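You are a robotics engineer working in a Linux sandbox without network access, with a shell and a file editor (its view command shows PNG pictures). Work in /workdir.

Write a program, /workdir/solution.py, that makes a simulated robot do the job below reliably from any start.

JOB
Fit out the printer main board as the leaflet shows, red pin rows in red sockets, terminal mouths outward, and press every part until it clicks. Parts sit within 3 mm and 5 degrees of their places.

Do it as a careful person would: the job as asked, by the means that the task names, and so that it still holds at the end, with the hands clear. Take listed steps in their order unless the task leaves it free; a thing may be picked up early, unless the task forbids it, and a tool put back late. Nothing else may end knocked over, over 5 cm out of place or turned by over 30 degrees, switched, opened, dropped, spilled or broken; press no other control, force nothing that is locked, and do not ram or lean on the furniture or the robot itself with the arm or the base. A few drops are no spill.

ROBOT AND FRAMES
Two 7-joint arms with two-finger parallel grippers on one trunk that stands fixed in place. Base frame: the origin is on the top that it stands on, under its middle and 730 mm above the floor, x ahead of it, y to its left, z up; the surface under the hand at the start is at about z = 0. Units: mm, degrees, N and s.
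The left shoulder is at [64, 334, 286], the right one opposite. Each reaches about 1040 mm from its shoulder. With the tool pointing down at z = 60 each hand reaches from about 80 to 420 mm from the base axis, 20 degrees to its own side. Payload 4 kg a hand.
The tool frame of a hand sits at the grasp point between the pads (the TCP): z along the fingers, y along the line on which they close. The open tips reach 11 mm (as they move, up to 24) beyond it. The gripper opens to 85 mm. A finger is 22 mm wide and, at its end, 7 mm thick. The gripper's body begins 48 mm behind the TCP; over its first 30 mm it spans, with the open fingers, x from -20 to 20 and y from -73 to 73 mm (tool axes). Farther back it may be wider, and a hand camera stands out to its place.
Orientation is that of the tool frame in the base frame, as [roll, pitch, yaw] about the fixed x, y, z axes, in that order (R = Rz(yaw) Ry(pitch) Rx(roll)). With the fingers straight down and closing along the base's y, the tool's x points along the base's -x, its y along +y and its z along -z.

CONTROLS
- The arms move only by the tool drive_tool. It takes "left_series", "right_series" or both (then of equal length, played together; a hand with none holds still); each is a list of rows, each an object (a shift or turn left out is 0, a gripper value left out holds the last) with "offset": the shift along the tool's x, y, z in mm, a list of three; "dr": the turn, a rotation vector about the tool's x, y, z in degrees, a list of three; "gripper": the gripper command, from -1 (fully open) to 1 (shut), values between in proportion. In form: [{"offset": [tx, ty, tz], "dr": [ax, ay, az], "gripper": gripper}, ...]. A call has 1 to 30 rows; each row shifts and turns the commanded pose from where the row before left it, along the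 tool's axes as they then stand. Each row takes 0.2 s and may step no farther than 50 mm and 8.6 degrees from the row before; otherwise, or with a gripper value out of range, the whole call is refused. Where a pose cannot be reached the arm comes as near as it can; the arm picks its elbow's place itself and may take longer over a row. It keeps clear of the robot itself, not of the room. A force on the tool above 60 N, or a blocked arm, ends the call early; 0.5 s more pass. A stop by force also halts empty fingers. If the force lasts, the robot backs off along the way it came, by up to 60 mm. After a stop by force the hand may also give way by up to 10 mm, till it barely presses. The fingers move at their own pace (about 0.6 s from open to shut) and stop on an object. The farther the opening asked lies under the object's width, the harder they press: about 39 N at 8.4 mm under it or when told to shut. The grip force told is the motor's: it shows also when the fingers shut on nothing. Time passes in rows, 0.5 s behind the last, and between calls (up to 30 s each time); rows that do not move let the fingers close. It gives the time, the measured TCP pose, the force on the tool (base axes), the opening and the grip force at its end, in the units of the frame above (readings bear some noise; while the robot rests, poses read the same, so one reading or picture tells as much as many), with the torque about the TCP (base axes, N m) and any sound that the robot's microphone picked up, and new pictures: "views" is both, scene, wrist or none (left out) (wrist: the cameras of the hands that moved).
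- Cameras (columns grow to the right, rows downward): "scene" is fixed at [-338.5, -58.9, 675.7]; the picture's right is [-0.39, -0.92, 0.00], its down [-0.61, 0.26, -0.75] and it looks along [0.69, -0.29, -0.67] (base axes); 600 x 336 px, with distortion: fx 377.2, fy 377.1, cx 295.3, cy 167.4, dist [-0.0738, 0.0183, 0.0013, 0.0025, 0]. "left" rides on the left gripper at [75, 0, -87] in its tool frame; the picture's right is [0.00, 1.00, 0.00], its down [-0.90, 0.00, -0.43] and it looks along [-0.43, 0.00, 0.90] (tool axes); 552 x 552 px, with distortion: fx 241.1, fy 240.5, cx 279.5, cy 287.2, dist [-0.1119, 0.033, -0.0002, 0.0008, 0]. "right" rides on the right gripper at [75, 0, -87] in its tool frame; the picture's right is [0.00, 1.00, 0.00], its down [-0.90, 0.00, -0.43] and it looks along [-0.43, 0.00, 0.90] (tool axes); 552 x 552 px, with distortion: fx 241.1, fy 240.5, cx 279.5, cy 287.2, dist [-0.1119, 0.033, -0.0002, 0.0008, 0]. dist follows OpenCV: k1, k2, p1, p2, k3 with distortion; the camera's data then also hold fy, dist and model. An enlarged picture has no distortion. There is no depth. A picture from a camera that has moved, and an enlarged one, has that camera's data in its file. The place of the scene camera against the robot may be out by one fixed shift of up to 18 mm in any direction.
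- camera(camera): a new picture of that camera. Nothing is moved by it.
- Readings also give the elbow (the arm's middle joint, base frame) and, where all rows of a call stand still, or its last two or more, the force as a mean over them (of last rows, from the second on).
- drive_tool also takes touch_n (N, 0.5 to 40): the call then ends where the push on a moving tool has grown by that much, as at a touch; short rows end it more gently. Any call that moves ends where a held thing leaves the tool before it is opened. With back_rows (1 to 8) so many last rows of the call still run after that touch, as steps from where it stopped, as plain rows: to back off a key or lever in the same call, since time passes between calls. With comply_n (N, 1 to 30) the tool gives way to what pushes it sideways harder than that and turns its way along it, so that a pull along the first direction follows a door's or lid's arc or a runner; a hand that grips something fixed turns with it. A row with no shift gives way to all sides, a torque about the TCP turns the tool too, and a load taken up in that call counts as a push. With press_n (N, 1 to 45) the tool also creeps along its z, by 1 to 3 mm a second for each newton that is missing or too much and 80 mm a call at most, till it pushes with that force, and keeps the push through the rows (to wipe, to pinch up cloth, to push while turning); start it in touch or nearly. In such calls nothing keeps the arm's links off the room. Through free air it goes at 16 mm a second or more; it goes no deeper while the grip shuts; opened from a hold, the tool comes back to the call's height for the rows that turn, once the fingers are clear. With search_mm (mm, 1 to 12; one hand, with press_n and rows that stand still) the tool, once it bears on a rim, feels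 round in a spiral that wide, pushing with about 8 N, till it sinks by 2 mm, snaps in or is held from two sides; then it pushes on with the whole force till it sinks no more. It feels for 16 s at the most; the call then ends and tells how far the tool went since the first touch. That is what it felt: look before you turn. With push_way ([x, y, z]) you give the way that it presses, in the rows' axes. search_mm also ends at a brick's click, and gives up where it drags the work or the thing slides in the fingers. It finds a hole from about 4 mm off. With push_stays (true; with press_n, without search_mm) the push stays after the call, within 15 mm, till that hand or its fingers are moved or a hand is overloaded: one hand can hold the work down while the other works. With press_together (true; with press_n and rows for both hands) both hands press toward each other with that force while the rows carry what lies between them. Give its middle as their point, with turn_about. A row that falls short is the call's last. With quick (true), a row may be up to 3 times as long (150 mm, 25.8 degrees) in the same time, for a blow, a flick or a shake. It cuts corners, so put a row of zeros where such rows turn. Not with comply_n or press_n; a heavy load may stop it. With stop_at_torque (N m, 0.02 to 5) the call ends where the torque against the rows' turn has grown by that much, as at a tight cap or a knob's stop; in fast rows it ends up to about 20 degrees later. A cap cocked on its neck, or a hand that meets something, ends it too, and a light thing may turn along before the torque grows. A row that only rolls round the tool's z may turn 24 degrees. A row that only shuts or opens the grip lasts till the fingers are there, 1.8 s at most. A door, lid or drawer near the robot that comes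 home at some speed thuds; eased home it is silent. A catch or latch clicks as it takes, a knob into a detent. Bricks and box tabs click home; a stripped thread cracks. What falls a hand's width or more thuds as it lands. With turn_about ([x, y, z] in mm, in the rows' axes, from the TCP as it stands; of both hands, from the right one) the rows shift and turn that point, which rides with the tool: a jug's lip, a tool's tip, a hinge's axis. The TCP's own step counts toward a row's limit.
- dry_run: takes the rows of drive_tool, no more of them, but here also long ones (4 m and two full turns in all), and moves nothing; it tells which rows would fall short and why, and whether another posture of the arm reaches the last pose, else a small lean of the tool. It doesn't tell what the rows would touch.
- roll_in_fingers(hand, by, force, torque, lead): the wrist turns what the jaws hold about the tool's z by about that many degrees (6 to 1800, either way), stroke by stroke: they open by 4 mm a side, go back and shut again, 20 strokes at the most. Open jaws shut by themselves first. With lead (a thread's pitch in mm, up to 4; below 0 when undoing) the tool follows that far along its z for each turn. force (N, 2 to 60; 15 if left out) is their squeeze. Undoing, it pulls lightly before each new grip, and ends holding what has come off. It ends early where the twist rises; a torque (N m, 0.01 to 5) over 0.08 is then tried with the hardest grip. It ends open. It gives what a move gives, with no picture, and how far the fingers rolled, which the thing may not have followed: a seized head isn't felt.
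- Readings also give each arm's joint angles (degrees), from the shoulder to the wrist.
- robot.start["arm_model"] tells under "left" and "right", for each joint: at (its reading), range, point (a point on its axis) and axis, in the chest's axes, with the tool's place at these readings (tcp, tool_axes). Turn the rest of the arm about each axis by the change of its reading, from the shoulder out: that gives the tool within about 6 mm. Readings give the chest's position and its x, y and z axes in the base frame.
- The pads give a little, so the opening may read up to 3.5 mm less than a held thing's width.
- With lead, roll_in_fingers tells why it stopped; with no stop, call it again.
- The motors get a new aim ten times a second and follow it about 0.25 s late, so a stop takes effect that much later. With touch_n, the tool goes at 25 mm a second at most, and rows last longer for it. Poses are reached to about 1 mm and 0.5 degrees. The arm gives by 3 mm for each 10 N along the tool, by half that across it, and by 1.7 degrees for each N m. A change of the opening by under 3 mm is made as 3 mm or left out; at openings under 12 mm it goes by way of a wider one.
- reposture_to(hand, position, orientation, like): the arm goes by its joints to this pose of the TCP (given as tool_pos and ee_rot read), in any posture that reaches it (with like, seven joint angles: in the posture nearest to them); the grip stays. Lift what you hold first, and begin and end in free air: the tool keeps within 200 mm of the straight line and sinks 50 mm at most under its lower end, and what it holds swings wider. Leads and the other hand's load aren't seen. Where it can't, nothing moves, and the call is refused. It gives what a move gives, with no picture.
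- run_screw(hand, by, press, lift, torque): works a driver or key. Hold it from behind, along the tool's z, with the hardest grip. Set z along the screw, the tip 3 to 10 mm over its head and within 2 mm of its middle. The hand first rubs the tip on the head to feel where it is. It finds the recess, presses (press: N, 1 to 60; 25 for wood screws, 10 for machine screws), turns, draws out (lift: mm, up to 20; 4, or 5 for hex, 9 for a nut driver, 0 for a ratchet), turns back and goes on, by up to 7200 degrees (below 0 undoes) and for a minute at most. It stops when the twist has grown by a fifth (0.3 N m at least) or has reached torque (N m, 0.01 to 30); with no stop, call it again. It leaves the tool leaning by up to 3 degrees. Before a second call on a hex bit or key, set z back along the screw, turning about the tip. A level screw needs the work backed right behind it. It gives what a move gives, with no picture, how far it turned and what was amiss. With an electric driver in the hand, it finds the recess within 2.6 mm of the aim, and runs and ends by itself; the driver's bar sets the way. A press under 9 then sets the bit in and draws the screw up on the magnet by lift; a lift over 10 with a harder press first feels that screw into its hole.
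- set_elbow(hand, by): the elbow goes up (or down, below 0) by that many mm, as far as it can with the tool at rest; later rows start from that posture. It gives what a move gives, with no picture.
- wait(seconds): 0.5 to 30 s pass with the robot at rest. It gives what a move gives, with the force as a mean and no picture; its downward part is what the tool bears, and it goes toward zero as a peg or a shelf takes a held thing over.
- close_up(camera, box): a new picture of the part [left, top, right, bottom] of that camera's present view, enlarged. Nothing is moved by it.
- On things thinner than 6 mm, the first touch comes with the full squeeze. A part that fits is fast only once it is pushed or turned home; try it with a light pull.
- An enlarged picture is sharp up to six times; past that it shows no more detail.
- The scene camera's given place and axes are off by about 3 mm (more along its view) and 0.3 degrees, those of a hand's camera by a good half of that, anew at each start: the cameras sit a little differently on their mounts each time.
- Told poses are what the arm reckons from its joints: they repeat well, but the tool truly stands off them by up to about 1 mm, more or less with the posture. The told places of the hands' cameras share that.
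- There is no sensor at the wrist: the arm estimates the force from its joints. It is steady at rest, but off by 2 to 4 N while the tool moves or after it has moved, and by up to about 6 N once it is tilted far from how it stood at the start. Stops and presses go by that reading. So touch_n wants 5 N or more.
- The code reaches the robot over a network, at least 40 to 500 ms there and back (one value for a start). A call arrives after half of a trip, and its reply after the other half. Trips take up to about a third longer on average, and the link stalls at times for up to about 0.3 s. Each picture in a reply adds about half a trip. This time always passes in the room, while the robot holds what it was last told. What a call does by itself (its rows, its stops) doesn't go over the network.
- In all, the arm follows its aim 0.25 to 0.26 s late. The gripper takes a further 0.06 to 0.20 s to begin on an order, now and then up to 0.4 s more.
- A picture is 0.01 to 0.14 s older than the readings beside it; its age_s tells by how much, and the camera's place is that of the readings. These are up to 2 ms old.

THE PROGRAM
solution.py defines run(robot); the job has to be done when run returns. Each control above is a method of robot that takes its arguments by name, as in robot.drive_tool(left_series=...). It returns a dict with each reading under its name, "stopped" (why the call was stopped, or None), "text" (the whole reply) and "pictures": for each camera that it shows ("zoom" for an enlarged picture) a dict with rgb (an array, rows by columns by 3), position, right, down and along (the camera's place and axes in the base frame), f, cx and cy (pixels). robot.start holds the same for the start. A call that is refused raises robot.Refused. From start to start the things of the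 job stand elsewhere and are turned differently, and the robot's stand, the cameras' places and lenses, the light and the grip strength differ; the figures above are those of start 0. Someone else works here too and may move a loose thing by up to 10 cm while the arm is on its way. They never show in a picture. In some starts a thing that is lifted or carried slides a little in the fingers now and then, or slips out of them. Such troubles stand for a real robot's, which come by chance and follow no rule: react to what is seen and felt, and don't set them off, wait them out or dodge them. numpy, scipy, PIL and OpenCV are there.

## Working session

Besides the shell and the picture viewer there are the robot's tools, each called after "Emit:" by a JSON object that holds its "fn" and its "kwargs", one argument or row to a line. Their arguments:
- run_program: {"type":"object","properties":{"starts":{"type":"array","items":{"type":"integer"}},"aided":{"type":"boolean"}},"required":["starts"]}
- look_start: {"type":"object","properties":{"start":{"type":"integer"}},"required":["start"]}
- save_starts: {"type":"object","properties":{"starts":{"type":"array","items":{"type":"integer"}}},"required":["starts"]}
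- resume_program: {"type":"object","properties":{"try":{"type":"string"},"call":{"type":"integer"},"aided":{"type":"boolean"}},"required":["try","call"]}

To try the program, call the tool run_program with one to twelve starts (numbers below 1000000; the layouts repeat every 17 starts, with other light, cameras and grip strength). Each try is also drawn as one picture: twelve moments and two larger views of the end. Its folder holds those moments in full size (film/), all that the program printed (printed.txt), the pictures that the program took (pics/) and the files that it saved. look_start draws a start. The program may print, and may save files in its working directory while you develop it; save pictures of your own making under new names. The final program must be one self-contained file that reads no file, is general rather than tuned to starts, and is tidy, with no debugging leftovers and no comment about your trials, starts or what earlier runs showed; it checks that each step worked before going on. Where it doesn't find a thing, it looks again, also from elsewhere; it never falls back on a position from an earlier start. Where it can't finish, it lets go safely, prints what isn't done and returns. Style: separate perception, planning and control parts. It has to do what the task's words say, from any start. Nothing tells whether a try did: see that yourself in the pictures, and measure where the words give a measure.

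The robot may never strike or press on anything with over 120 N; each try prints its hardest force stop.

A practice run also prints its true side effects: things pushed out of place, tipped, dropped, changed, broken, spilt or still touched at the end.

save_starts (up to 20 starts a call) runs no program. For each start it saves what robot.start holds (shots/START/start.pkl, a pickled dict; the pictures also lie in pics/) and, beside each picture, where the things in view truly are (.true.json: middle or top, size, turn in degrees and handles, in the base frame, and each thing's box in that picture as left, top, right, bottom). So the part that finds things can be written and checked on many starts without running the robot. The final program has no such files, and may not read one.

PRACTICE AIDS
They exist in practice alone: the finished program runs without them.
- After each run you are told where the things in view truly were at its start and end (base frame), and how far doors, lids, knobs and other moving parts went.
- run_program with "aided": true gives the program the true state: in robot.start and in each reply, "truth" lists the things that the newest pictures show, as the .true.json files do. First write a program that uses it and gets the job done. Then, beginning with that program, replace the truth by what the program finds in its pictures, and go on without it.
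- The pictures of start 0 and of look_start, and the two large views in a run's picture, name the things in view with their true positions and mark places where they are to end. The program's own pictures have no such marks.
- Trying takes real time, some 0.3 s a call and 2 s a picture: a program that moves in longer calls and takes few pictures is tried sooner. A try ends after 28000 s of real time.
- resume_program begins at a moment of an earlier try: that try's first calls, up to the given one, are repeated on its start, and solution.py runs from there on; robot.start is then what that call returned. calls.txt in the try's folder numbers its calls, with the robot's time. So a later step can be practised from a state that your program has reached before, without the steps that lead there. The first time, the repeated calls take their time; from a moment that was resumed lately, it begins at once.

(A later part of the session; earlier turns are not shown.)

View /workdir/v/a.png

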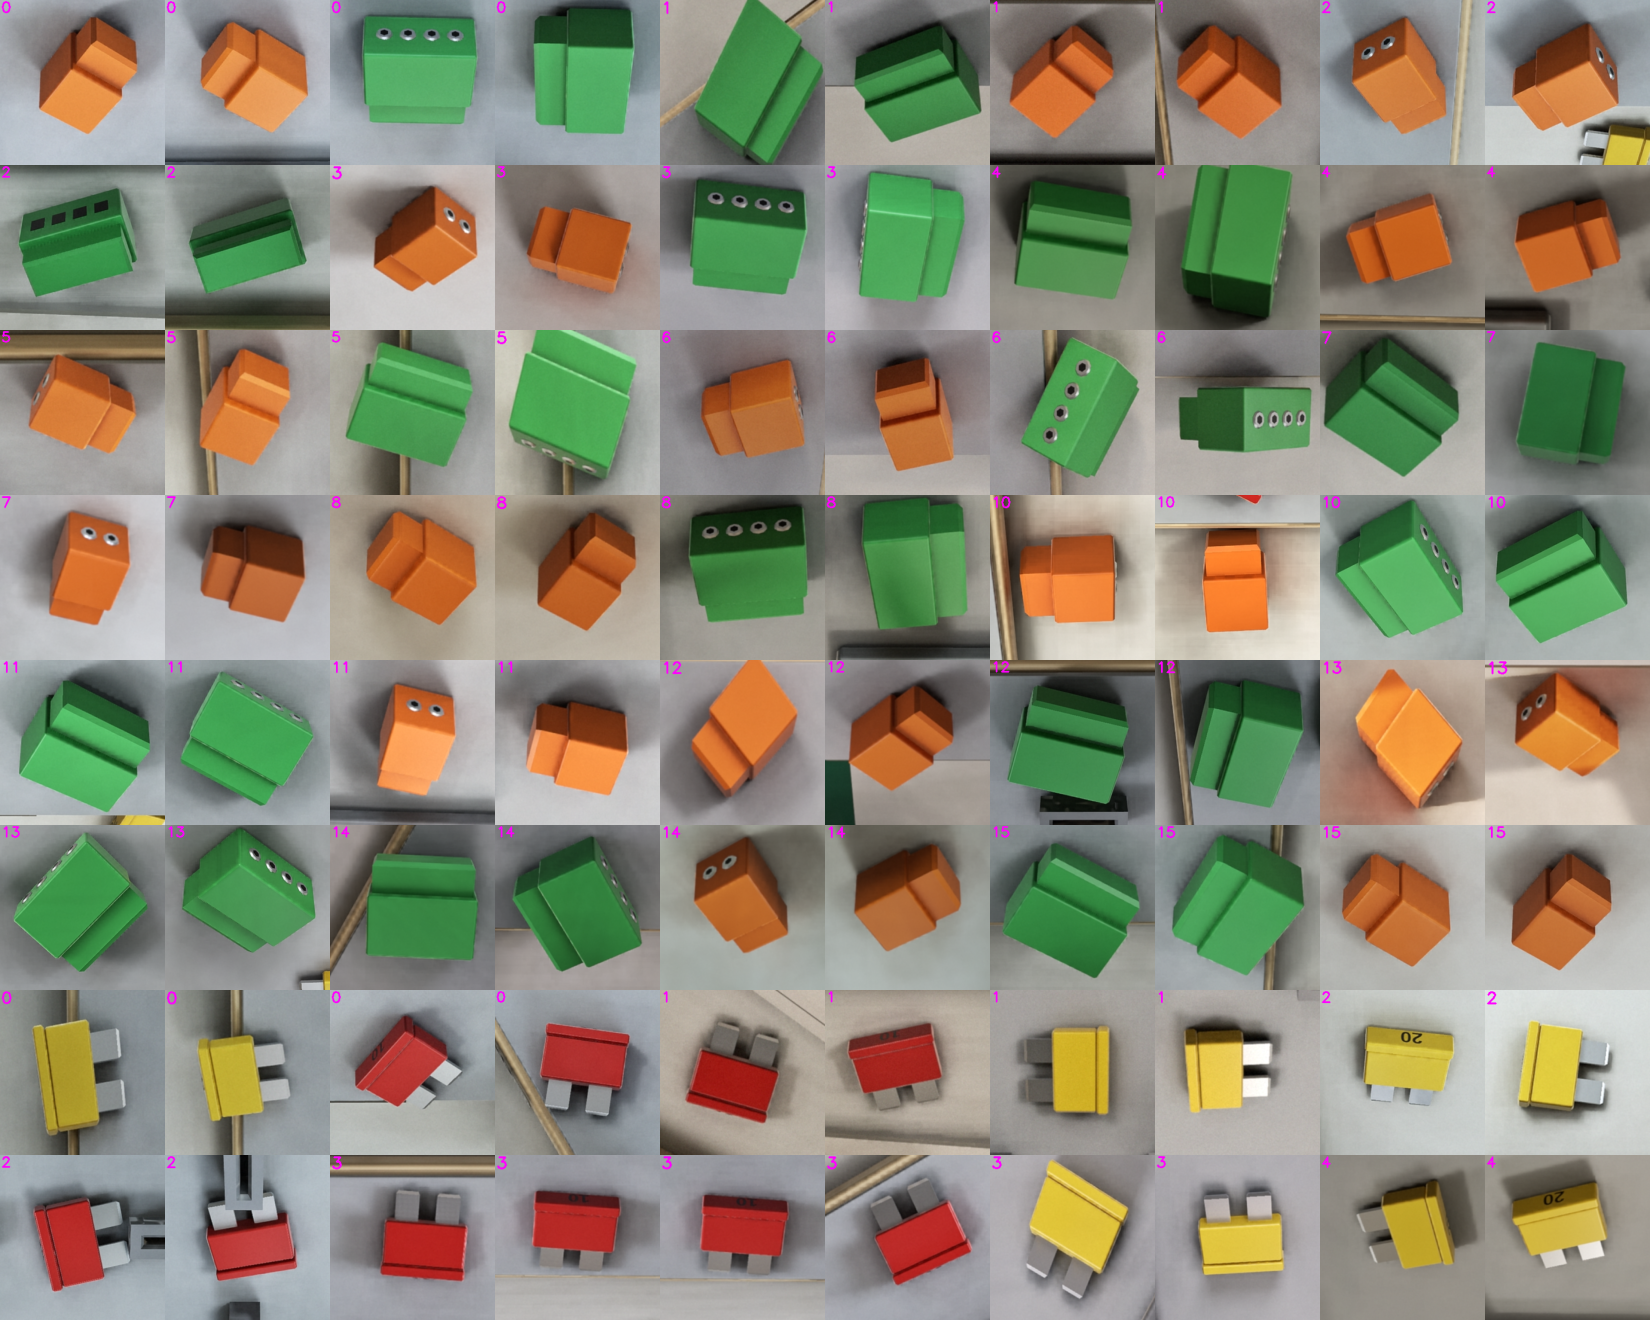

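```bash
cd /workdir && ls -la . src dev && wc -l src/*.py && cat src/00_head.py src/05_boxes.py src/07_shape.py
```

```text
.:
total 40
drwxr-xr-x  9 agent agent 4096 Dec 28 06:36 .
drwxr-xr-x 22 root  root  4096 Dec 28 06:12 ..
drwxr-xr-x  3 agent agent 4096 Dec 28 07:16 dev
drwxr-xr-x  2 agent agent 4096 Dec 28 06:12 pics
drwxr-xr-x 32 agent agent 4096 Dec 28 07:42 runs
drwxr-xr-x 19 agent agent 4096 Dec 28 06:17 shots
-rw-r--r--  1 agent agent   70 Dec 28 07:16 solution.py
drwxr-xr-x  2 agent agent 4096 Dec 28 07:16 src
drwxr-xr-x  3 agent agent 4096 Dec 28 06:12 start0
drwxr-xr-x  2 agent agent 4096 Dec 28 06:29 v

dev:
total 169820
drwxr-xr-x 3 agent agent      4096 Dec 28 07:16 .
drwxr-xr-x 9 agent agent      4096 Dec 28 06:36 ..
drwxr-xr-x 2 agent agent      4096 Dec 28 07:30 __pycache__
-rw-r--r-- 1 agent agent      1185 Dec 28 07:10 board.pkl
-rw-r--r-- 1 agent agent      1010 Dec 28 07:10 board2.pkl
-rw-r--r-- 1 agent agent       199 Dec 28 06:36 build.py
-rw-r--r-- 1 agent agent      2387 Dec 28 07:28 collect.py
-rw-r--r-- 1 agent agent      4468 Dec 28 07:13 dims.py
-rw-r--r-- 1 agent agent      2448 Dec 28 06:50 explore.py
-rw-r--r-- 1 agent agent      1769 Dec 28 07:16 fake.py
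-rw-r--r-- 1 agent agent     52936 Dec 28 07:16 lib.py
-rw-r--r-- 1 agent agent      1495 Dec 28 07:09 m_board.py
-rw-r--r-- 1 agent agent      1385 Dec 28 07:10 m_board2.py
-rw-r--r-- 1 agent agent      3032 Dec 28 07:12 m_parts.py
-rw-r--r-- 1 agent agent      1644 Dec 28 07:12 m_parts2.py
-rw-r--r-- 1 agent agent      1139 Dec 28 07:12 poses.pkl
-rw-r--r-- 1 agent agent 173759204 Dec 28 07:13 res.pkl
-rw-r--r-- 1 agent agent       970 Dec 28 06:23 sheet.py
-rw-r--r-- 1 agent agent      4044 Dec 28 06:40 util.py
-rw-r--r-- 1 agent agent      1835 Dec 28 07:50 vw.py

src:
total 84
drwxr-xr-x 2 agent agent  4096 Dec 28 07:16 .
drwxr-xr-x 9 agent agent  4096 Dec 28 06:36 ..
-rw-r--r-- 1 agent agent  2535 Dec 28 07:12 00_head.py
-rw-r--r-- 1 agent agent  4306 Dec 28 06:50 05_boxes.py
-rw-r--r-- 1 agent agent  4114 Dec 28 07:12 07_shape.py
-rw-r--r-- 1 agent agent  2774 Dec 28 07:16 10_robot.py
-rw-r--r-- 1 agent agent  3605 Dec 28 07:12 20_view.py
-rw-r--r-- 1 agent agent 12458 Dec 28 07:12 25_fit.py
-rw-r--r-- 1 agent agent  1338 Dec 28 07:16 30_world.py
-rw-r--r-- 1 agent agent  3532 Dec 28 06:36 40_kin.py
-rw-r--r-- 1 agent agent  8027 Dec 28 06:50 45_motion.py
-rw-r--r-- 1 agent agent  2360 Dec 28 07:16 47_sight.py
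-rw-r--r-- 1 agent agent  5120 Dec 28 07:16 60_arm.py
-rw-r--r-- 1 agent agent  2767 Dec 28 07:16 65_crew.py
   93 src/00_head.py
   88 src/05_boxes.py
   79 src/07_shape.py
   61 src/10_robot.py
   84 src/20_view.py
  219 src/25_fit.py
   40 src/30_world.py
   71 src/40_kin.py
  164 src/45_motion.py
   50 src/47_sight.py
  121 src/60_arm.py
   64 src/65_crew.py
 1134 total
"""Fit out the printer main board as its leaflet shows."""
import functools
import itertools

import cv2
import numpy as np
from scipy.spatial.transform import Rotation

# ======================================================================
# Geometry
# ======================================================================

X, Y, Z = np.eye(3)


def unit(v):
    v = np.asarray(v, float)
    return v / np.maximum(np.linalg.norm(v, axis=-1, keepdims=True), 1e-12)


def turn(axis, degrees):
    """Rotation matrix about an axis."""
    return Rotation.from_rotvec(unit(axis) * np.radians(degrees)).as_matrix()


def turns(index, radians):
    """Stack of rotation matrices about one coordinate axis."""
    c, s = np.cos(radians), np.sin(radians)
    a, b = (index + 1) % 3, (index + 2) % 3
    R = np.zeros(np.shape(radians) + (3, 3))
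    R[..., index, index] = 1
    R[..., a, a], R[..., a, b], R[..., b, a], R[..., b, b] = c, -s, s, c
    return R


def frame(R=None, p=(0, 0, 0)):
    """Homogeneous transform from a rotation and a place."""
    T = np.eye(4)
    if R is not None:
        T[:3, :3] = R
    T[:3, 3] = p
    return T


def shift(x=0.0, y=0.0, z=0.0):
    return frame(p=(x, y, z))


def inverse(T):
    return frame(T[:3, :3].T, -T[:3, :3].T @ T[:3, 3])


def apply(T, points):
    return np.asarray(points, float) @ T[:3, :3].T + T[:3, 3]


def moved(T, by):
    """The pose T, shifted in the base frame."""
    return frame(T[:3, :3], T[:3, 3] + by)


def angle_between(Ta, Tb):
    c = (np.trace(Ta[:3, :3].T @ Tb[:3, :3]) - 1) / 2
    return float(np.degrees(np.arccos(np.clip(c, -1, 1))))


def distance_between(Ta, Tb):
    return float(np.linalg.norm(Ta[:3, 3] - Tb[:3, 3]))


def blend(Ta, Tb, share):
    """The pose a share of the way from Ta to Tb."""
    vec = Rotation.from_matrix(Ta[:3, :3].T @ Tb[:3, :3]).as_rotvec()
    R = Ta[:3, :3] @ Rotation.from_rotvec(vec * share).as_matrix()
    return frame(R, Ta[:3, 3] + (Tb[:3, 3] - Ta[:3, 3]) * share)


def aligning(a, b):
    """The least rotation that takes direction a to direction b."""
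    a, b = unit(a), unit(b)
    axis = np.cross(a, b)
    if np.linalg.norm(axis) < 1e-9:
        if a @ b > 0:
            return np.eye(3)
        axis = np.cross(a, X if abs(a[0]) < 0.9 else Y)
    return turn(axis, np.degrees(np.arccos(np.clip(a @ b, -1, 1))))


def pointing_down(yaw, lean=0.0):
    """Tool orientation: fingers down, camera toward the yaw, leaning about the closing line."""
    return turn(Z, yaw) @ turn(X, 180) @ turn(Y, lean)


class Boxes:
    """A set of oriented boxes: middles, rotations and half sizes."""

    def __init__(self, middle=(), rotation=(), half=()):
        self.middle = np.asarray(middle, float).reshape(-1, 3)
        self.rotation = np.asarray(rotation, float).reshape(-1, 3, 3)
        self.half = np.asarray(half, float).reshape(-1, 3)

    @classmethod
    def spanning(cls, spans):
        """From rows of (x0, x1, y0, y1, z0, z1)."""
        s = np.sort(np.asarray(spans, float).reshape(-1, 3, 2), axis=2)
        return cls(s.mean(axis=2), np.tile(np.eye(3), (len(s), 1, 1)), (s[:, :, 1] - s[:, :, 0]) / 2)

    @classmethod
    def column(cls, x, y, radius, z0, z1):
        """Four crossed boxes that cover an upright cylinder."""
        half = [radius, radius * np.sin(np.pi / 8), (z1 - z0) / 2]
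        return cls([[x, y, (z0 + z1) / 2]] * 4, turns(2, np.arange(4) * np.pi / 4), [half] * 4)

    def __len__(self):
        return len(self.middle)

    def __add__(self, other):
        return Boxes(np.vstack([self.middle, other.middle]), np.vstack([self.rotation, other.rotation]),
                     np.vstack([self.half, other.half]))

    def __getitem__(self, which):
        return Boxes(self.middle[which], self.rotation[which], self.half[which])

    def at(self, T):
        """The boxes carried to a pose, or to each of a stack of poses."""
        T = np.asarray(T).reshape(-1, 1, 4, 4)
        R = T[..., :3, :3]
        middle = (R @ self.middle[..., None])[..., 0] + T[..., :3, 3]
        return Boxes(middle, R @ self.rotation, np.tile(self.half, (len(T), 1)))

    def grown(self, by):
        return Boxes(self.middle, self.rotation, self.half + by)

    def corners(self):
        signs = np.array(list(itertools.product((-1, 1), repeat=3)))
        local = signs[None] * self.half[:, None]
        return (local @ self.rotation.transpose(0, 2, 1) + self.middle[:, None]).reshape(-1, 3)

    def distances(self, points):
        """Distance of each point to each box (zero inside)."""
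        points = np.reshape(points, (-1, 3))
        local = (points[None] - self.middle[:, None]) @ self.rotation
        return np.linalg.norm(np.maximum(np.abs(local) - self.half[:, None], 0), axis=2).T

    def clearances(self, other, far=20.0):
        """For each of these boxes, its least gap to the others (below 0 if they overlap), up to far."""
        result = np.full(len(self), float(far))
        if not len(other) or not len(self):
            return result
        reach = np.linalg.norm(self.half, axis=1)
        i, j = np.nonzero(other.distances(self.middle) < reach[:, None] + far)
        if not len(i):
            return result
        back = self.rotation[i].transpose(0, 2, 1)
        R = back @ other.rotation[j]
        t = (back @ (other.middle[j] - self.middle[i])[..., None])[..., 0]
        a, b, size = self.half[i], other.half[j], np.abs(R)
        gap = np.maximum((np.abs(t) - a - (size @ b[..., None])[..., 0]).max(axis=1),
                         (np.abs(t[:, None] @ R) - a[:, None] @ size - b[:, None])[:, 0].max(axis=1))
        n, p = [1, 2, 0], [2, 0, 1]
        cross = (np.abs(t[:, p, None] * R[:, n] - t[:, n, None] * R[:, p])
                 - a[:, n, None] * size[:, p] - a[:, p, None] * size[:, n]
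                 - b[:, None, n] * size[:, :, p] - b[:, None, p] * size[:, :, n])
        length = np.sqrt(np.maximum(1 - R ** 2, 0))
        cross = np.where(length > 0.02, cross / np.maximum(length, 0.02), -np.inf)
        np.minimum.at(result, i, np.maximum(gap, cross.max(axis=(1, 2))))
        return result

    def entries(self, origin, directions):
        """Where rays origin + t * direction enter each box: t (inf if they miss), rays by boxes."""
        start = ((origin - self.middle)[:, None] @ self.rotation)
        way = directions[None] @ self.rotation
        with np.errstate(divide="ignore", invalid="ignore"):
            step = 1 / np.where(np.abs(way) < 1e-9, 1e-9, way)
        centre, spread = -start * step, np.abs(step) * self.half[:, None]
        near, far = centre - spread, centre + spread
        near = np.maximum(np.maximum(near[..., 0], near[..., 1]), near[..., 2])
        far = np.minimum(np.minimum(far[..., 0], far[..., 1]), far[..., 2])
        return np.where((near < far) & (near > 0), near, np.inf).T


OPEN = -1
RED, ORANGE, YELLOW, GOLD, LIME, GREEN, BLUE, NAVY, BLACK, GREY, WHITE = range(11)


def spread_directions(count):
    """Directions spread evenly over the sphere."""
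    z = 1 - (2 * np.arange(count) + 1) / count
    around = np.arange(count) * np.pi * (3 - np.sqrt(5))
    return np.stack([np.sqrt(1 - z ** 2) * np.cos(around), np.sqrt(1 - z ** 2) * np.sin(around), z], axis=1)


DIRECTIONS = spread_directions(150)


class Shape:
    """A rigid thing made of coloured boxes, with sample points on its edges and faces.

    A piece is (colour, x0, x1, y0, y1, z0, z1); the edges of vague pieces are not looked for.
    """

    def __init__(self, sharp, vague=(), spacing=1.0):
        pieces = list(sharp) + list(vague)
        self.colours = np.array([piece[0] for piece in pieces])
        self.boxes = Boxes.spanning([piece[1:] for piece in pieces])
        corners = self.boxes.corners()
        self.low, self.high = corners.min(axis=0), corners.max(axis=0)
        self.middle = (self.low + self.high) / 2
        self.radius = float(np.linalg.norm(corners - self.middle, axis=1).max())
        self.sample_edges(len(sharp), spacing)

    def colour_at(self, points):
        """The colour of the piece that holds each point, or OPEN."""
        inside = self.boxes.distances(points) == 0
        return np.where(inside.any(axis=1), self.colours[inside.argmax(axis=1)], OPEN)

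    def first_hits(self, eye, directions):
        """Range and colour of what rays from the eye meet, all in the shape's frame."""
        entries = self.boxes.entries(eye, directions)
        ranges = entries.min(axis=1)
        return ranges, np.where(np.isfinite(ranges), self.colours[entries.argmin(axis=1)], OPEN)

    def sample_edges(self, count, spacing):
        rows = []
        for box, axis, b, c in itertools.product(range(count), range(3), (-1, 1), (-1, 1)):
            n = int(round(2 * self.boxes.half[box, axis] / spacing))
            rows += [(box, axis, *np.roll([(2 * i + 1) / n - 1, b, c], axis)) for i in range(n)]
        rows = np.array(rows)
        box, axis = rows[:, 0].astype(int), rows[:, 1].astype(int)
        points = self.boxes.middle[box] + rows[:, 2:] * self.boxes.half[box]
        around = np.stack([b * np.eye(3)[(axis + 1) % 3] + c * np.eye(3)[(axis + 2) % 3]
                           for b, c in ((1, 1), (1, -1), (-1, -1), (-1, 1))], axis=1)
        seen = self.colour_at(points[:, None] + 0.004 * around).reshape(-1, 4)
        free = seen == OPEN
        one_colour = np.where(free, 99, seen).min(axis=1) == seen.max(axis=1)
        real = free.any(axis=1) & ~((free.sum(axis=1) == 2) & one_colour)
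        self.edge_points, self.edge_ways = points[real], np.eye(3)[axis[real]]
        self.edge_probes = (points + 0.03 * unit((around * free[..., None]).sum(axis=1)))[real]
        self.edge_source = rows[real]

    def skin(self):
        """Points spread over the surface: places, area vectors, colours, and from where each shows."""
        random, count = np.random.default_rng(1), 520
        half = self.boxes.half
        areas = np.repeat(4 * half.prod(axis=1, keepdims=True) / half, 2, axis=1).ravel()
        face = np.searchsorted(np.cumsum(areas), (np.arange(count) + 0.5) * areas.sum() / count)
        box, normals = face // 6, np.eye(3)[face % 6 // 2] * (face % 2 * 2 - 1)[:, None]
        steps = (np.arange(count)[:, None] * [0.8191725, 0.6710436, 0.5497005] + random.uniform(size=3)) % 1 * 2 - 1
        points = self.boxes.middle[box] + np.where(normals != 0, normals, steps) * half[box]
        bare = self.colour_at(points + 0.01 * normals) == OPEN
        points, normals, colours = points[bare], normals[bare], self.colours[box[bare]]
        shows = []
        for eye in self.middle + DIRECTIONS * 12 * self.radius:
            sight = points + 0.02 * normals - eye
            hidden = self.first_hits(eye, unit(sight))[0] < np.linalg.norm(sight, axis=1)
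            shows.append(~hidden | (np.sum(sight * normals, axis=1) > 0))
        return points, normals * areas.sum() / count, colours, np.array(shows)
```

```bash
cd /workdir && cat src/10_robot.py src/20_view.py src/25_fit.py src/30_world.py
```

```text
# ======================================================================
# What is known beforehand: the robot and its cell
# ======================================================================

HANDS = ("left", "right")
FULL_OPENING = 85.0
PAD_HALF_WIDTH, PAD_LENGTH, PAD_THICKNESS = 11.0, 37.5, 7.5
CAMERA_MOUNT = frame(np.array([[0, 1, 0], [-0.9026, 0, -0.4305], [-0.4305, 0, 0.9026]]).T, (75, 0, -87.4))
BENCH = frame(turn(Z, -45))        # x runs along the wall behind the bench, y toward it
WALL_CLEAR_TO = 415.0              # the whiteboard's tray stands out to here
SURVEY_HEIGHT = 335.0              # the hands are above anything on the bench here
PARKED = {"left": frame(pointing_down(225), (250, 150, 350)), "right": frame(pointing_down(135), (260, -660, 340))}


def tip_reach(opening):
    """How far the finger tips lie beyond the TCP; the fingers swing on an arc."""
    return np.sqrt(57.15 ** 2 - (opening / 2 - 4.9) ** 2) - 32.5


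def both_sides(spans):
    return spans + [(x0, x1, -y0, -y1, z0, z1) for x0, x1, y0, y1, z0, z1 in spans]


def pad_boxes(narrow, wide=None):
    """The space the pads sweep between two openings, in the tool frame."""
    wide = narrow if wide is None else wide
    tip = max(tip_reach(narrow), tip_reach(wide))
    return Boxes.spanning(both_sides([(-PAD_HALF_WIDTH, PAD_HALF_WIDTH, narrow / 2, wide / 2 + PAD_THICKNESS,
                                       tip_reach(wide) - PAD_LENGTH, tip)]))


def finger_boxes(narrow, wide=None):
    wide = narrow if wide is None else wide
    tip, inner, outer = tip_reach(narrow), narrow / 2, wide / 2
    return pad_boxes(narrow, wide) + Boxes.spanning(both_sides([
        (-7.5, 7.5, inner + 7, outer + 13.5, tip - 40, tip - 6.5),
        (-14.5, 14.5, inner, outer + 20, tip - 62, tip_reach(wide) - 36),
        (-14.5, 14.5, inner, outer + 33, tip - 62, tip_reach(wide) - 43)]))


HAND_BODY = Boxes.spanning([
    (-20, 20, -56, 56, -75, -37), (-20, 20, -73, 73, -100, -50),
    (-38, 38, -27, 27, -260, -98), (-27, 27, -38, 38, -260, -98),
    (-56, -30, -14, 14, -123, -81), (63, 100, -15, 15, -118, -80),
    (30, 80, -46, 46, -172, -105)]).grown(4)
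HAND_BALLS = np.array([(0, 0, -235, 45), (20, 0, -160, 68), (0, 0, -85, 75), (82, 0, -98, 28), (0, 0, -15, 50)], float)


def hand_boxes(narrow, wide=None):
    return finger_boxes(narrow, wide) + HAND_BODY


def cell_boxes():
    """The wall and the trunk."""
    wall = Boxes.spanning([(-1500, 1500, WALL_CLEAR_TO, 900, -100, 1500)]).at(BENCH)
    pole = Boxes.spanning([(-24, 24, -24, 24, 0, 660), (-70, 90, -90, 90, 620, 800)])
    trunk = (Boxes.column(0, 0, 50, 0, 80) + Boxes.spanning([(-100, 80, -32, 32, 76, 112)])
             + pole.at(frame(turn(Y, -14), (0, 0, 100))))
    return wall + trunk.grown(5)


# ======================================================================
# Perception: pictures and colours
# ======================================================================

# colour: hue, its spread, least saturation, least brightness
HUES = {RED: (0, 11, 0.40, 0.08), ORANGE: (24, 10, 0.42, 0.15), YELLOW: (53, 9, 0.42, 0.20),
        GOLD: (42, 14, 0.35, 0.08), LIME: (131, 12, 0.30, 0.22), GREEN: (145, 22, 0.25, 0.04),
        BLUE: (217, 14, 0.55, 0.08), NAVY: (225, 16, 0.38, 0.08)}


def ramp(value, middle, width):
    return np.clip((value - middle) / width + 0.5, 0, 1)


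class View:
    """A picture without distortion, with the pose of the camera that took it."""

    def __init__(self, rgb, f, cx, cy, told, mount_error, opening):
        self.rgb, self.f, self.centre = rgb, float(f), np.array([cx, cy], float)
        self.told, self.opening = told, opening
        self.tool = told @ inverse(CAMERA_MOUNT)
        self.fingers = finger_boxes(opening).grown(0.4).at(self.tool)
        self.correct(mount_error)

    def correct(self, mount_error):
        self.pose = self.told @ mount_error
        self.eye = self.pose[:3, 3]

    def local(self, points):
        return (np.asarray(points, float) - self.eye) @ self.pose[:3, :3]

    def project(self, points):
        p = self.local(points)
        return self.centre + self.f * p[..., :2] / np.maximum(p[..., 2:], 1e-3)

    def rays(self, pixels):
        xy = (np.asarray(pixels, float) - self.centre) / self.f
        return unit(np.concatenate([xy, np.ones(xy.shape[:-1] + (1,))], axis=-1) @ self.pose[:3, :3].T)

    def on_level(self, pixels, z):
        """Where the pixels' rays meet the level z."""
        rays = self.rays(pixels)
        return self.eye + rays * ((z - self.eye[2]) / np.minimum(rays[..., 2:], -1e-3))

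    def inside(self, pixels, border=0):
        rows, columns = self.rgb.shape[:2]
        u, v = pixels[..., 0], pixels[..., 1]
        return (u >= border) & (v >= border) & (u <= columns - 1 - border) & (v <= rows - 1 - border)

    def scale(self, point):
        """Pixels to the millimetre at a point."""
        return self.f / self.local(point)[..., 2]

    def covered(self, boxes):
        """Mask of the pixels that boxes in front of the camera cover."""
        mask = np.zeros(self.rgb.shape[:2], np.uint8)
        for corners in boxes.corners().reshape(-1, 8, 3):
            if self.local(corners)[:, 2].min() > 5:
                outline = np.clip(self.project(corners), -8000, 8000).astype(np.int32)
                cv2.fillConvexPoly(mask, cv2.convexHull(outline), 1)
        return mask > 0

    def smooth(self):
        return cv2.GaussianBlur(self.rgb.astype(np.float32) / 255, (0, 0), 0.7)


def likeness(rgb, colour):
    """From 0 to 1, how much each pixel looks like a colour."""
    hsv = cv2.cvtColor(np.ascontiguousarray(rgb, np.float32).reshape(-1, 1, 3), cv2.COLOR_RGB2HSV)
    hue, saturation, value = np.moveaxis(hsv.reshape(np.shape(rgb)), -1, 0)
    if colour in HUES:
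        middle, spread, pale, dark = HUES[colour]
        off = np.abs((hue - middle + 180) % 360 - 180)
        return ramp(-off, -spread, 6) * ramp(saturation, pale, 0.16) * ramp(value, dark, dark)
    if colour == BLACK:
        return ramp(-value, -0.42, 0.16) * ramp(-saturation * value, -0.09, 0.06)
    return ramp(-saturation, -0.24, 0.12) * ramp(value, 0.3 if colour == GREY else 0.42, 0.2)


def camera_pose(picture):
    axes = np.stack([picture["right"], picture["down"], picture["along"]], axis=1)
    return frame(Rotation.from_matrix(axes).as_matrix(), picture["position"])


# ======================================================================
# Perception: the pose of a known shape
# ======================================================================

ORIENTATIONS = np.array([aligning(Z, way) @ turn(Z, spin)
                         for way in spread_directions(130) for spin in range(0, 360, 18)])


def nudged(T, step, about):
    """The pose T, shifted by step[:3] and turned by the rotation vector step[3:] about a point."""
    R = Rotation.from_rotvec(step[3:]).as_matrix()
    return frame(R, step[:3] + about - R @ about) @ T


class Evidence:
    """For each pixel of a view near a place, how much it speaks for each colour of a shape."""

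    def __init__(self, view, shape, place, ignored=None):
        self.view, self.shape = view, shape
        self.scale = float(view.scale(place))
        self.grain = max(1.0, self.scale * shape.radius / 50)
        self.corner = view.project(place) - 100 * self.grain
        grid = (self.corner + np.stack(np.meshgrid(np.arange(201), np.arange(201)), -1) * self.grain).astype(np.float32)
        rgb = cv2.remap(cv2.GaussianBlur(view.smooth(), (0, 0), self.grain / 3), grid, None, cv2.INTER_LINEAR)
        hidden = view.covered(view.fingers if ignored is None else ignored)
        known = cv2.remap((~hidden).astype(np.uint8), grid, None, cv2.INTER_NEAREST) > 0
        known[[0, -1]] = known[:, [0, -1]] = False
        self.weights = np.zeros((WHITE + 1, 201, 201), np.float32)
        self.likeness = np.zeros((WHITE + 1, 201, 201), np.float32)
        for colour in set(shape.colours):
            like = likeness(rgb, colour)
            usual = np.clip(like[known].mean() if known.any() else 0, 0.1 if colour in HUES else 0.3, 0.8)
            self.likeness[colour] = np.where(known, like, np.nan)
            self.weights[colour] = known * (like * np.log(0.9 / usual) + (1 - like) * np.log(0.1 / (1 - usual)))

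    def blurred(self, millimetres):
        sigma = millimetres * self.scale / self.grain
        return np.array([cv2.GaussianBlur(w, (0, 0), sigma) if w.any() else w for w in self.weights])

    def scores(self, weights, rotations, places):
        """How well the shape explains the view, for many rotations and places of its middle."""
        points, areas, colours, shows = self.shape.skin
        view = self.view
        R = (view.pose[:3, :3].T @ rotations).astype(np.float32)
        middle = view.local(places).astype(np.float32)
        toward = -(unit(middle)[:, None] @ R)[:, 0].astype(np.float32)
        seen = np.maximum(toward @ areas.T.astype(np.float32), 0) * shows[np.argmax(toward @ DIRECTIONS.T, axis=1)]
        p = R @ (points - self.shape.middle).T.astype(np.float32) + middle[..., None]
        scale = np.float32(view.f) / np.maximum(p[:, 2], 10)
        u, v = (np.clip((p[:, i] * scale + np.float32(view.centre[i] - self.corner[i])) / np.float32(self.grain) + 0.5,
                        0, 200).astype(np.int32) for i in (0, 1))
        return np.sum(weights.ravel()[(colours * 201 + v) * 201 + u] * seen * scale ** 2, axis=1) / self.scale ** 2

    def verdict(self, T):
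        """The exact score of one pose, and the share of its visible surface that has the right colour."""
        cells = np.stack(np.meshgrid(np.arange(201), np.arange(201)), -1).reshape(-1, 2)
        pixels = self.corner + cells * self.grain
        near = np.linalg.norm(pixels - self.view.project(apply(T, self.shape.middle)), axis=1)
        some = near < self.shape.radius * self.scale * 1.1
        cells, rays = cells[some], self.view.rays(pixels[some])
        ranges, colours = self.shape.first_hits(apply(inverse(T), self.view.eye), rays @ T[:3, :3])
        hit = colours != OPEN
        hit[hit] = self.view.fingers.entries(self.view.eye, rays[hit]).min(axis=1) > ranges[hit]
        index = colours[hit], cells[hit, 1], cells[hit, 0]
        like = self.likeness[index]
        like = like[np.isfinite(like)]
        return self.weights[index].sum() * (self.grain / self.scale) ** 2, like.mean() if len(like) > 30 else np.nan


def rough_poses(shape, evidence, place, slack, rotations=ORIENTATIONS, keep=6):
    """A few distinct poses with the shape's middle near a place that explain the views best."""
    random = np.random.default_rng(2)

    def scored(weights, R, p):
        return np.concatenate([sum(e.scores(w, R[i:i + 600], p[i:i + 600]) for e, w in zip(evidence, weights))
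                               for i in range(0, len(R), 600)])

    def distinct(R, p, score, count, degrees):
        kept = []
        for i in np.argsort(-score):
            if len(kept) < count and all(np.sum(R[i] * R[j]) < 1 + 2 * np.cos(np.radians(degrees)) for j in kept):
                kept.append(i)
        return R[kept], p[kept], score[kept]

    size = shape.radius
    R, p = rotations, place(rotations) if callable(place) else np.tile(place, (len(rotations), 1))
    score = scored([e.blurred(size / 10) for e in evidence], R, p)
    for count, apart, blur, rounds in ((48, 17, size / 14, ((slack, 7), (slack / 2, 7), (slack / 3, 5))),
                                       (14, 20, size / 30, ((0.8, 5), (0.5, 4), (0.4, 3), (0.3, 2), (0.2, 1.5)))):
        R, p, score = distinct(R, p, score, count, apart)
        weights, tries, rows = [e.blurred(blur) for e in evidence], 40, np.arange(len(R))
        for step, degrees in rounds:
            shifts = random.normal(0, step, (len(R), tries, 3))
            spins = random.normal(0, np.radians(degrees), (len(R), tries, 3))
            shifts[:, 0] = spins[:, 0] = 0

            def varied(shifts, spins):
                turned = Rotation.from_rotvec(spins.reshape(-1, 3)).as_matrix().reshape(len(R), -1, 3, 3) @ R[:, None]
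                places = p[:, None] + shifts
                return turned, places, scored(weights, turned.reshape(-1, 3, 3), places.reshape(-1, 3)).reshape(len(R), -1)

            order = np.argsort(-varied(shifts, spins)[2], axis=1)
            picks = [[a[rows[:, None], order[:, :n]].mean(axis=1) for n in (1, 3, 8)] for a in (shifts, spins)]
            turned, places, scores = varied(*(np.stack(pick, axis=1) for pick in picks))
            best = scores.argmax(axis=1)
            R, p, score = turned[rows, best], places[rows, best], scores[rows, best]
    R, p, score = distinct(R, p, score, keep, 15)
    return [frame(r, middle - r @ shape.middle) for r, middle in zip(R, p)]


class Outline:
    """The edges of a shape that should show in a view, and where they are found."""

    def __init__(self, shape, T, view, picture, reach, blockers):
        eye = apply(inverse(T), view.eye)
        points = apply(T, shape.edge_points)
        pixels = view.project(points)
        along = (view.project(points + 0.1 * shape.edge_ways @ T[:3, :3].T) - pixels) * 10
        sight = shape.edge_probes - eye
        distance = np.linalg.norm(sight, axis=1)
        i = np.nonzero(view.inside(pixels, 6) & (np.linalg.norm(along, axis=1) > 0.25 * view.scale(points)))[0]
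        i = i[shape.first_hits(eye, unit(sight[i]))[0] > distance[i]]
        if len(blockers):
            i = i[blockers.entries(view.eye, unit(points[i] - view.eye)).min(axis=1) > distance[i] - 0.8]
        self.expected, self.view = len(i), view
        self.points, self.weights = np.zeros((0, 3)), np.zeros(0)
        if not len(i):
            return
        pixels, along = pixels[i], unit(along[i])
        across = along[:, ::-1] * (1, -1)
        sides = [shape.first_hits(eye, view.rays(pixels + way * across) @ T[:3, :3])[1] for way in (-1.5, 1.5)]
        offsets, quality = self.search(picture, pixels, along, across, sides,
                                       max(reach * float(np.median(view.scale(points[i]))), 1.5))
        weights = np.where(sides[0] == sides[1], 0.3, 1.0)
        self.expected = weights.sum()
        found = quality > 0
        self.points, self.across = shape.edge_points[i[found]], across[found]
        self.pixels, self.weights = (pixels + offsets[:, None] * across)[found], (weights * quality)[found]

    @staticmethod
    def search(picture, pixels, along, across, sides, reach):
        """For each edge point, the offset of the step in colour that fits it best, and how well."""
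        steps = np.arange(-np.ceil(reach) - 2.5, np.ceil(reach) + 2.6, 0.5)
        line = pixels[:, None] + steps[:, None] * across[:, None]
        profile = sum(cv2.remap(picture, (line + k * along[:, None]).astype(np.float32), None, cv2.INTER_LINEAR,
                                borderMode=cv2.BORDER_REPLICATE) for k in (-1.5, 0, 1.5)) / 3
        root = np.sqrt(profile + 0.05)
        slope = np.linalg.norm(root[:, 4:] - root[:, :-4], axis=2)[:, 1:-1]
        middle = slope[:, 1:-1]
        quality = (middle >= slope[:, 2:]) * (middle > slope[:, :-2]) * ramp(middle, 0.055, 0.07)
        ends = profile[:, :-8], profile[:, 8:]
        for own, other, here, there in ((*sides, *ends), (*sides[::-1], *ends[::-1])):
            for colour in set(own) - {OPEN}:
                rows = own == colour
                quality[rows] *= 0.1 + 0.9 * likeness(here[rows], colour)
                rows &= (other != colour) & (colour in HUES)
                if rows.any():
                    quality[rows] *= 1 - 0.7 * likeness(there[rows], colour)
        best = np.argmax(quality * np.sqrt(middle) * np.exp(-(steps[4:-4] / reach) ** 2), axis=1)
        rows = np.arange(len(best))
        a, b, c = (slope[rows, best + k] for k in range(3))
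        return steps[4:-4][best] + np.clip(0.25 * (a - c) / np.minimum(a - 2 * b + c, -1e-9), -0.3, 0.3), quality[rows, best]

    def misfit(self, T):
        """The points at a pose, their misses in mm, and the ways in which these grow."""
        view, points = self.view, apply(T, self.points)
        local = view.local(points)
        misses = np.sum((view.project(points) - self.pixels) * self.across, axis=1) * local[:, 2] / view.f
        depthwise = -np.sum(self.across * local[:, :2], axis=1) / local[:, 2]
        return points, misses, np.column_stack([self.across, depthwise]) @ view.pose[:3, :3].T

    def equations(self, T, about, tolerance):
        """Normal equations for a small step of the pose about a point."""
        if len(self.points) < 4:
            return np.zeros((6, 6)), np.zeros(6)
        points, misses, ways = self.misfit(T)
        blur = np.hypot(0.05, 0.4 / np.median(self.view.scale(points)))
        weights = self.weights / (1 + (misses / max(tolerance, blur)) ** 2) ** 2
        weights *= min(1.0, 20 / weights.sum()) / blur ** 2
        J = np.hstack([ways, np.cross(points - about, ways)])
        return J.T @ (J * weights[:, None]), -J.T @ (misses * weights)

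    def support(self, T):
        """The share of the expected edges that is found in place."""
        if len(self.points) < 4:
            return 0.0
        points, misses, _ = self.misfit(T)
        limit = np.hypot(0.2, 1.2 / self.view.scale(points))
        return float(np.sum(self.weights / (1 + (misses / limit) ** 4)) / self.expected)


VIEW_ERROR = 0.25


def refine(shape, T, views, reaches=(1.2, 0.7, 0.4), blockers=Boxes(), prior=None):
    """Fit a pose to the edges in the views; gives it with the share of the edges that agree.

    A prior is a pose with the 6 x 6 weight of a step away from it.
    """
    pictures = [view.smooth() for view in views]
    for reach in reaches:
        outlines = [Outline(shape, T, view, picture, reach, view.fingers + blockers)
                    for view, picture in zip(views, pictures)]
        for tolerance in (reach, reach / 2, reach / 3):
            about = apply(T, shape.middle)
            A, b = np.diag([0.3] * 3 + [0.3 * shape.radius ** 2] * 3), np.zeros(6)
            for outline in outlines:
                H, g = outline.equations(T, about, tolerance)
                give = H[:, :3] @ np.linalg.inv(H[:3, :3] + np.eye(3) / VIEW_ERROR ** 2)
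                A, b = A + H - give @ H[:3], b + g - give @ g[:3]
            if prior is not None:
                back = np.concatenate([apply(prior[0], shape.middle) - about,
                                       Rotation.from_matrix(prior[0][:3, :3] @ T[:3, :3].T).as_rotvec()])
                A, b = A + prior[1], b + prior[1] @ back
            T = nudged(T, np.linalg.solve(A, b), about)
    expected = [outline.expected for outline in outlines]
    return T, float(np.dot([outline.support(T) for outline in outlines], expected) / max(sum(expected), 8))


# ======================================================================
# Perception: what is known of the bench
# ======================================================================

class Thing:
    """A thing of a known kind at a known pose."""

    def __init__(self, kind, pose):
        self.kind, self.pose = kind, pose
        self.seat = None            # the seat that it has been pressed into

    @property
    def middle(self):
        return apply(self.pose, self.kind.shape.middle)

    @property
    def solid(self):
        return self.kind.solid.at(self.pose)


class World:
    """The things found so far, and the room that is kept clear of for want of a closer look."""

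    def __init__(self):
        self.room = cell_boxes() + Boxes.spanning([(-2000, 2000, -2000, 2000, -50, 0)])
        self.unexplored = Boxes.spanning([(-900, 900, -900, 900, 0, 100), (220, 900, -900, 900, 0, SURVEY_HEIGHT - 50)])
        self.leaflet = Boxes()
        self.things = []

    def all(self, kind):
        return [thing for thing in self.things if thing.kind is kind]

    def the(self, kind):
        return next(iter(self.all(kind)), None)

    def obstacles(self, *without):
        return sum((thing.solid for thing in self.things if thing not in without),
                   self.room + self.unexplored + self.leaflet)
```

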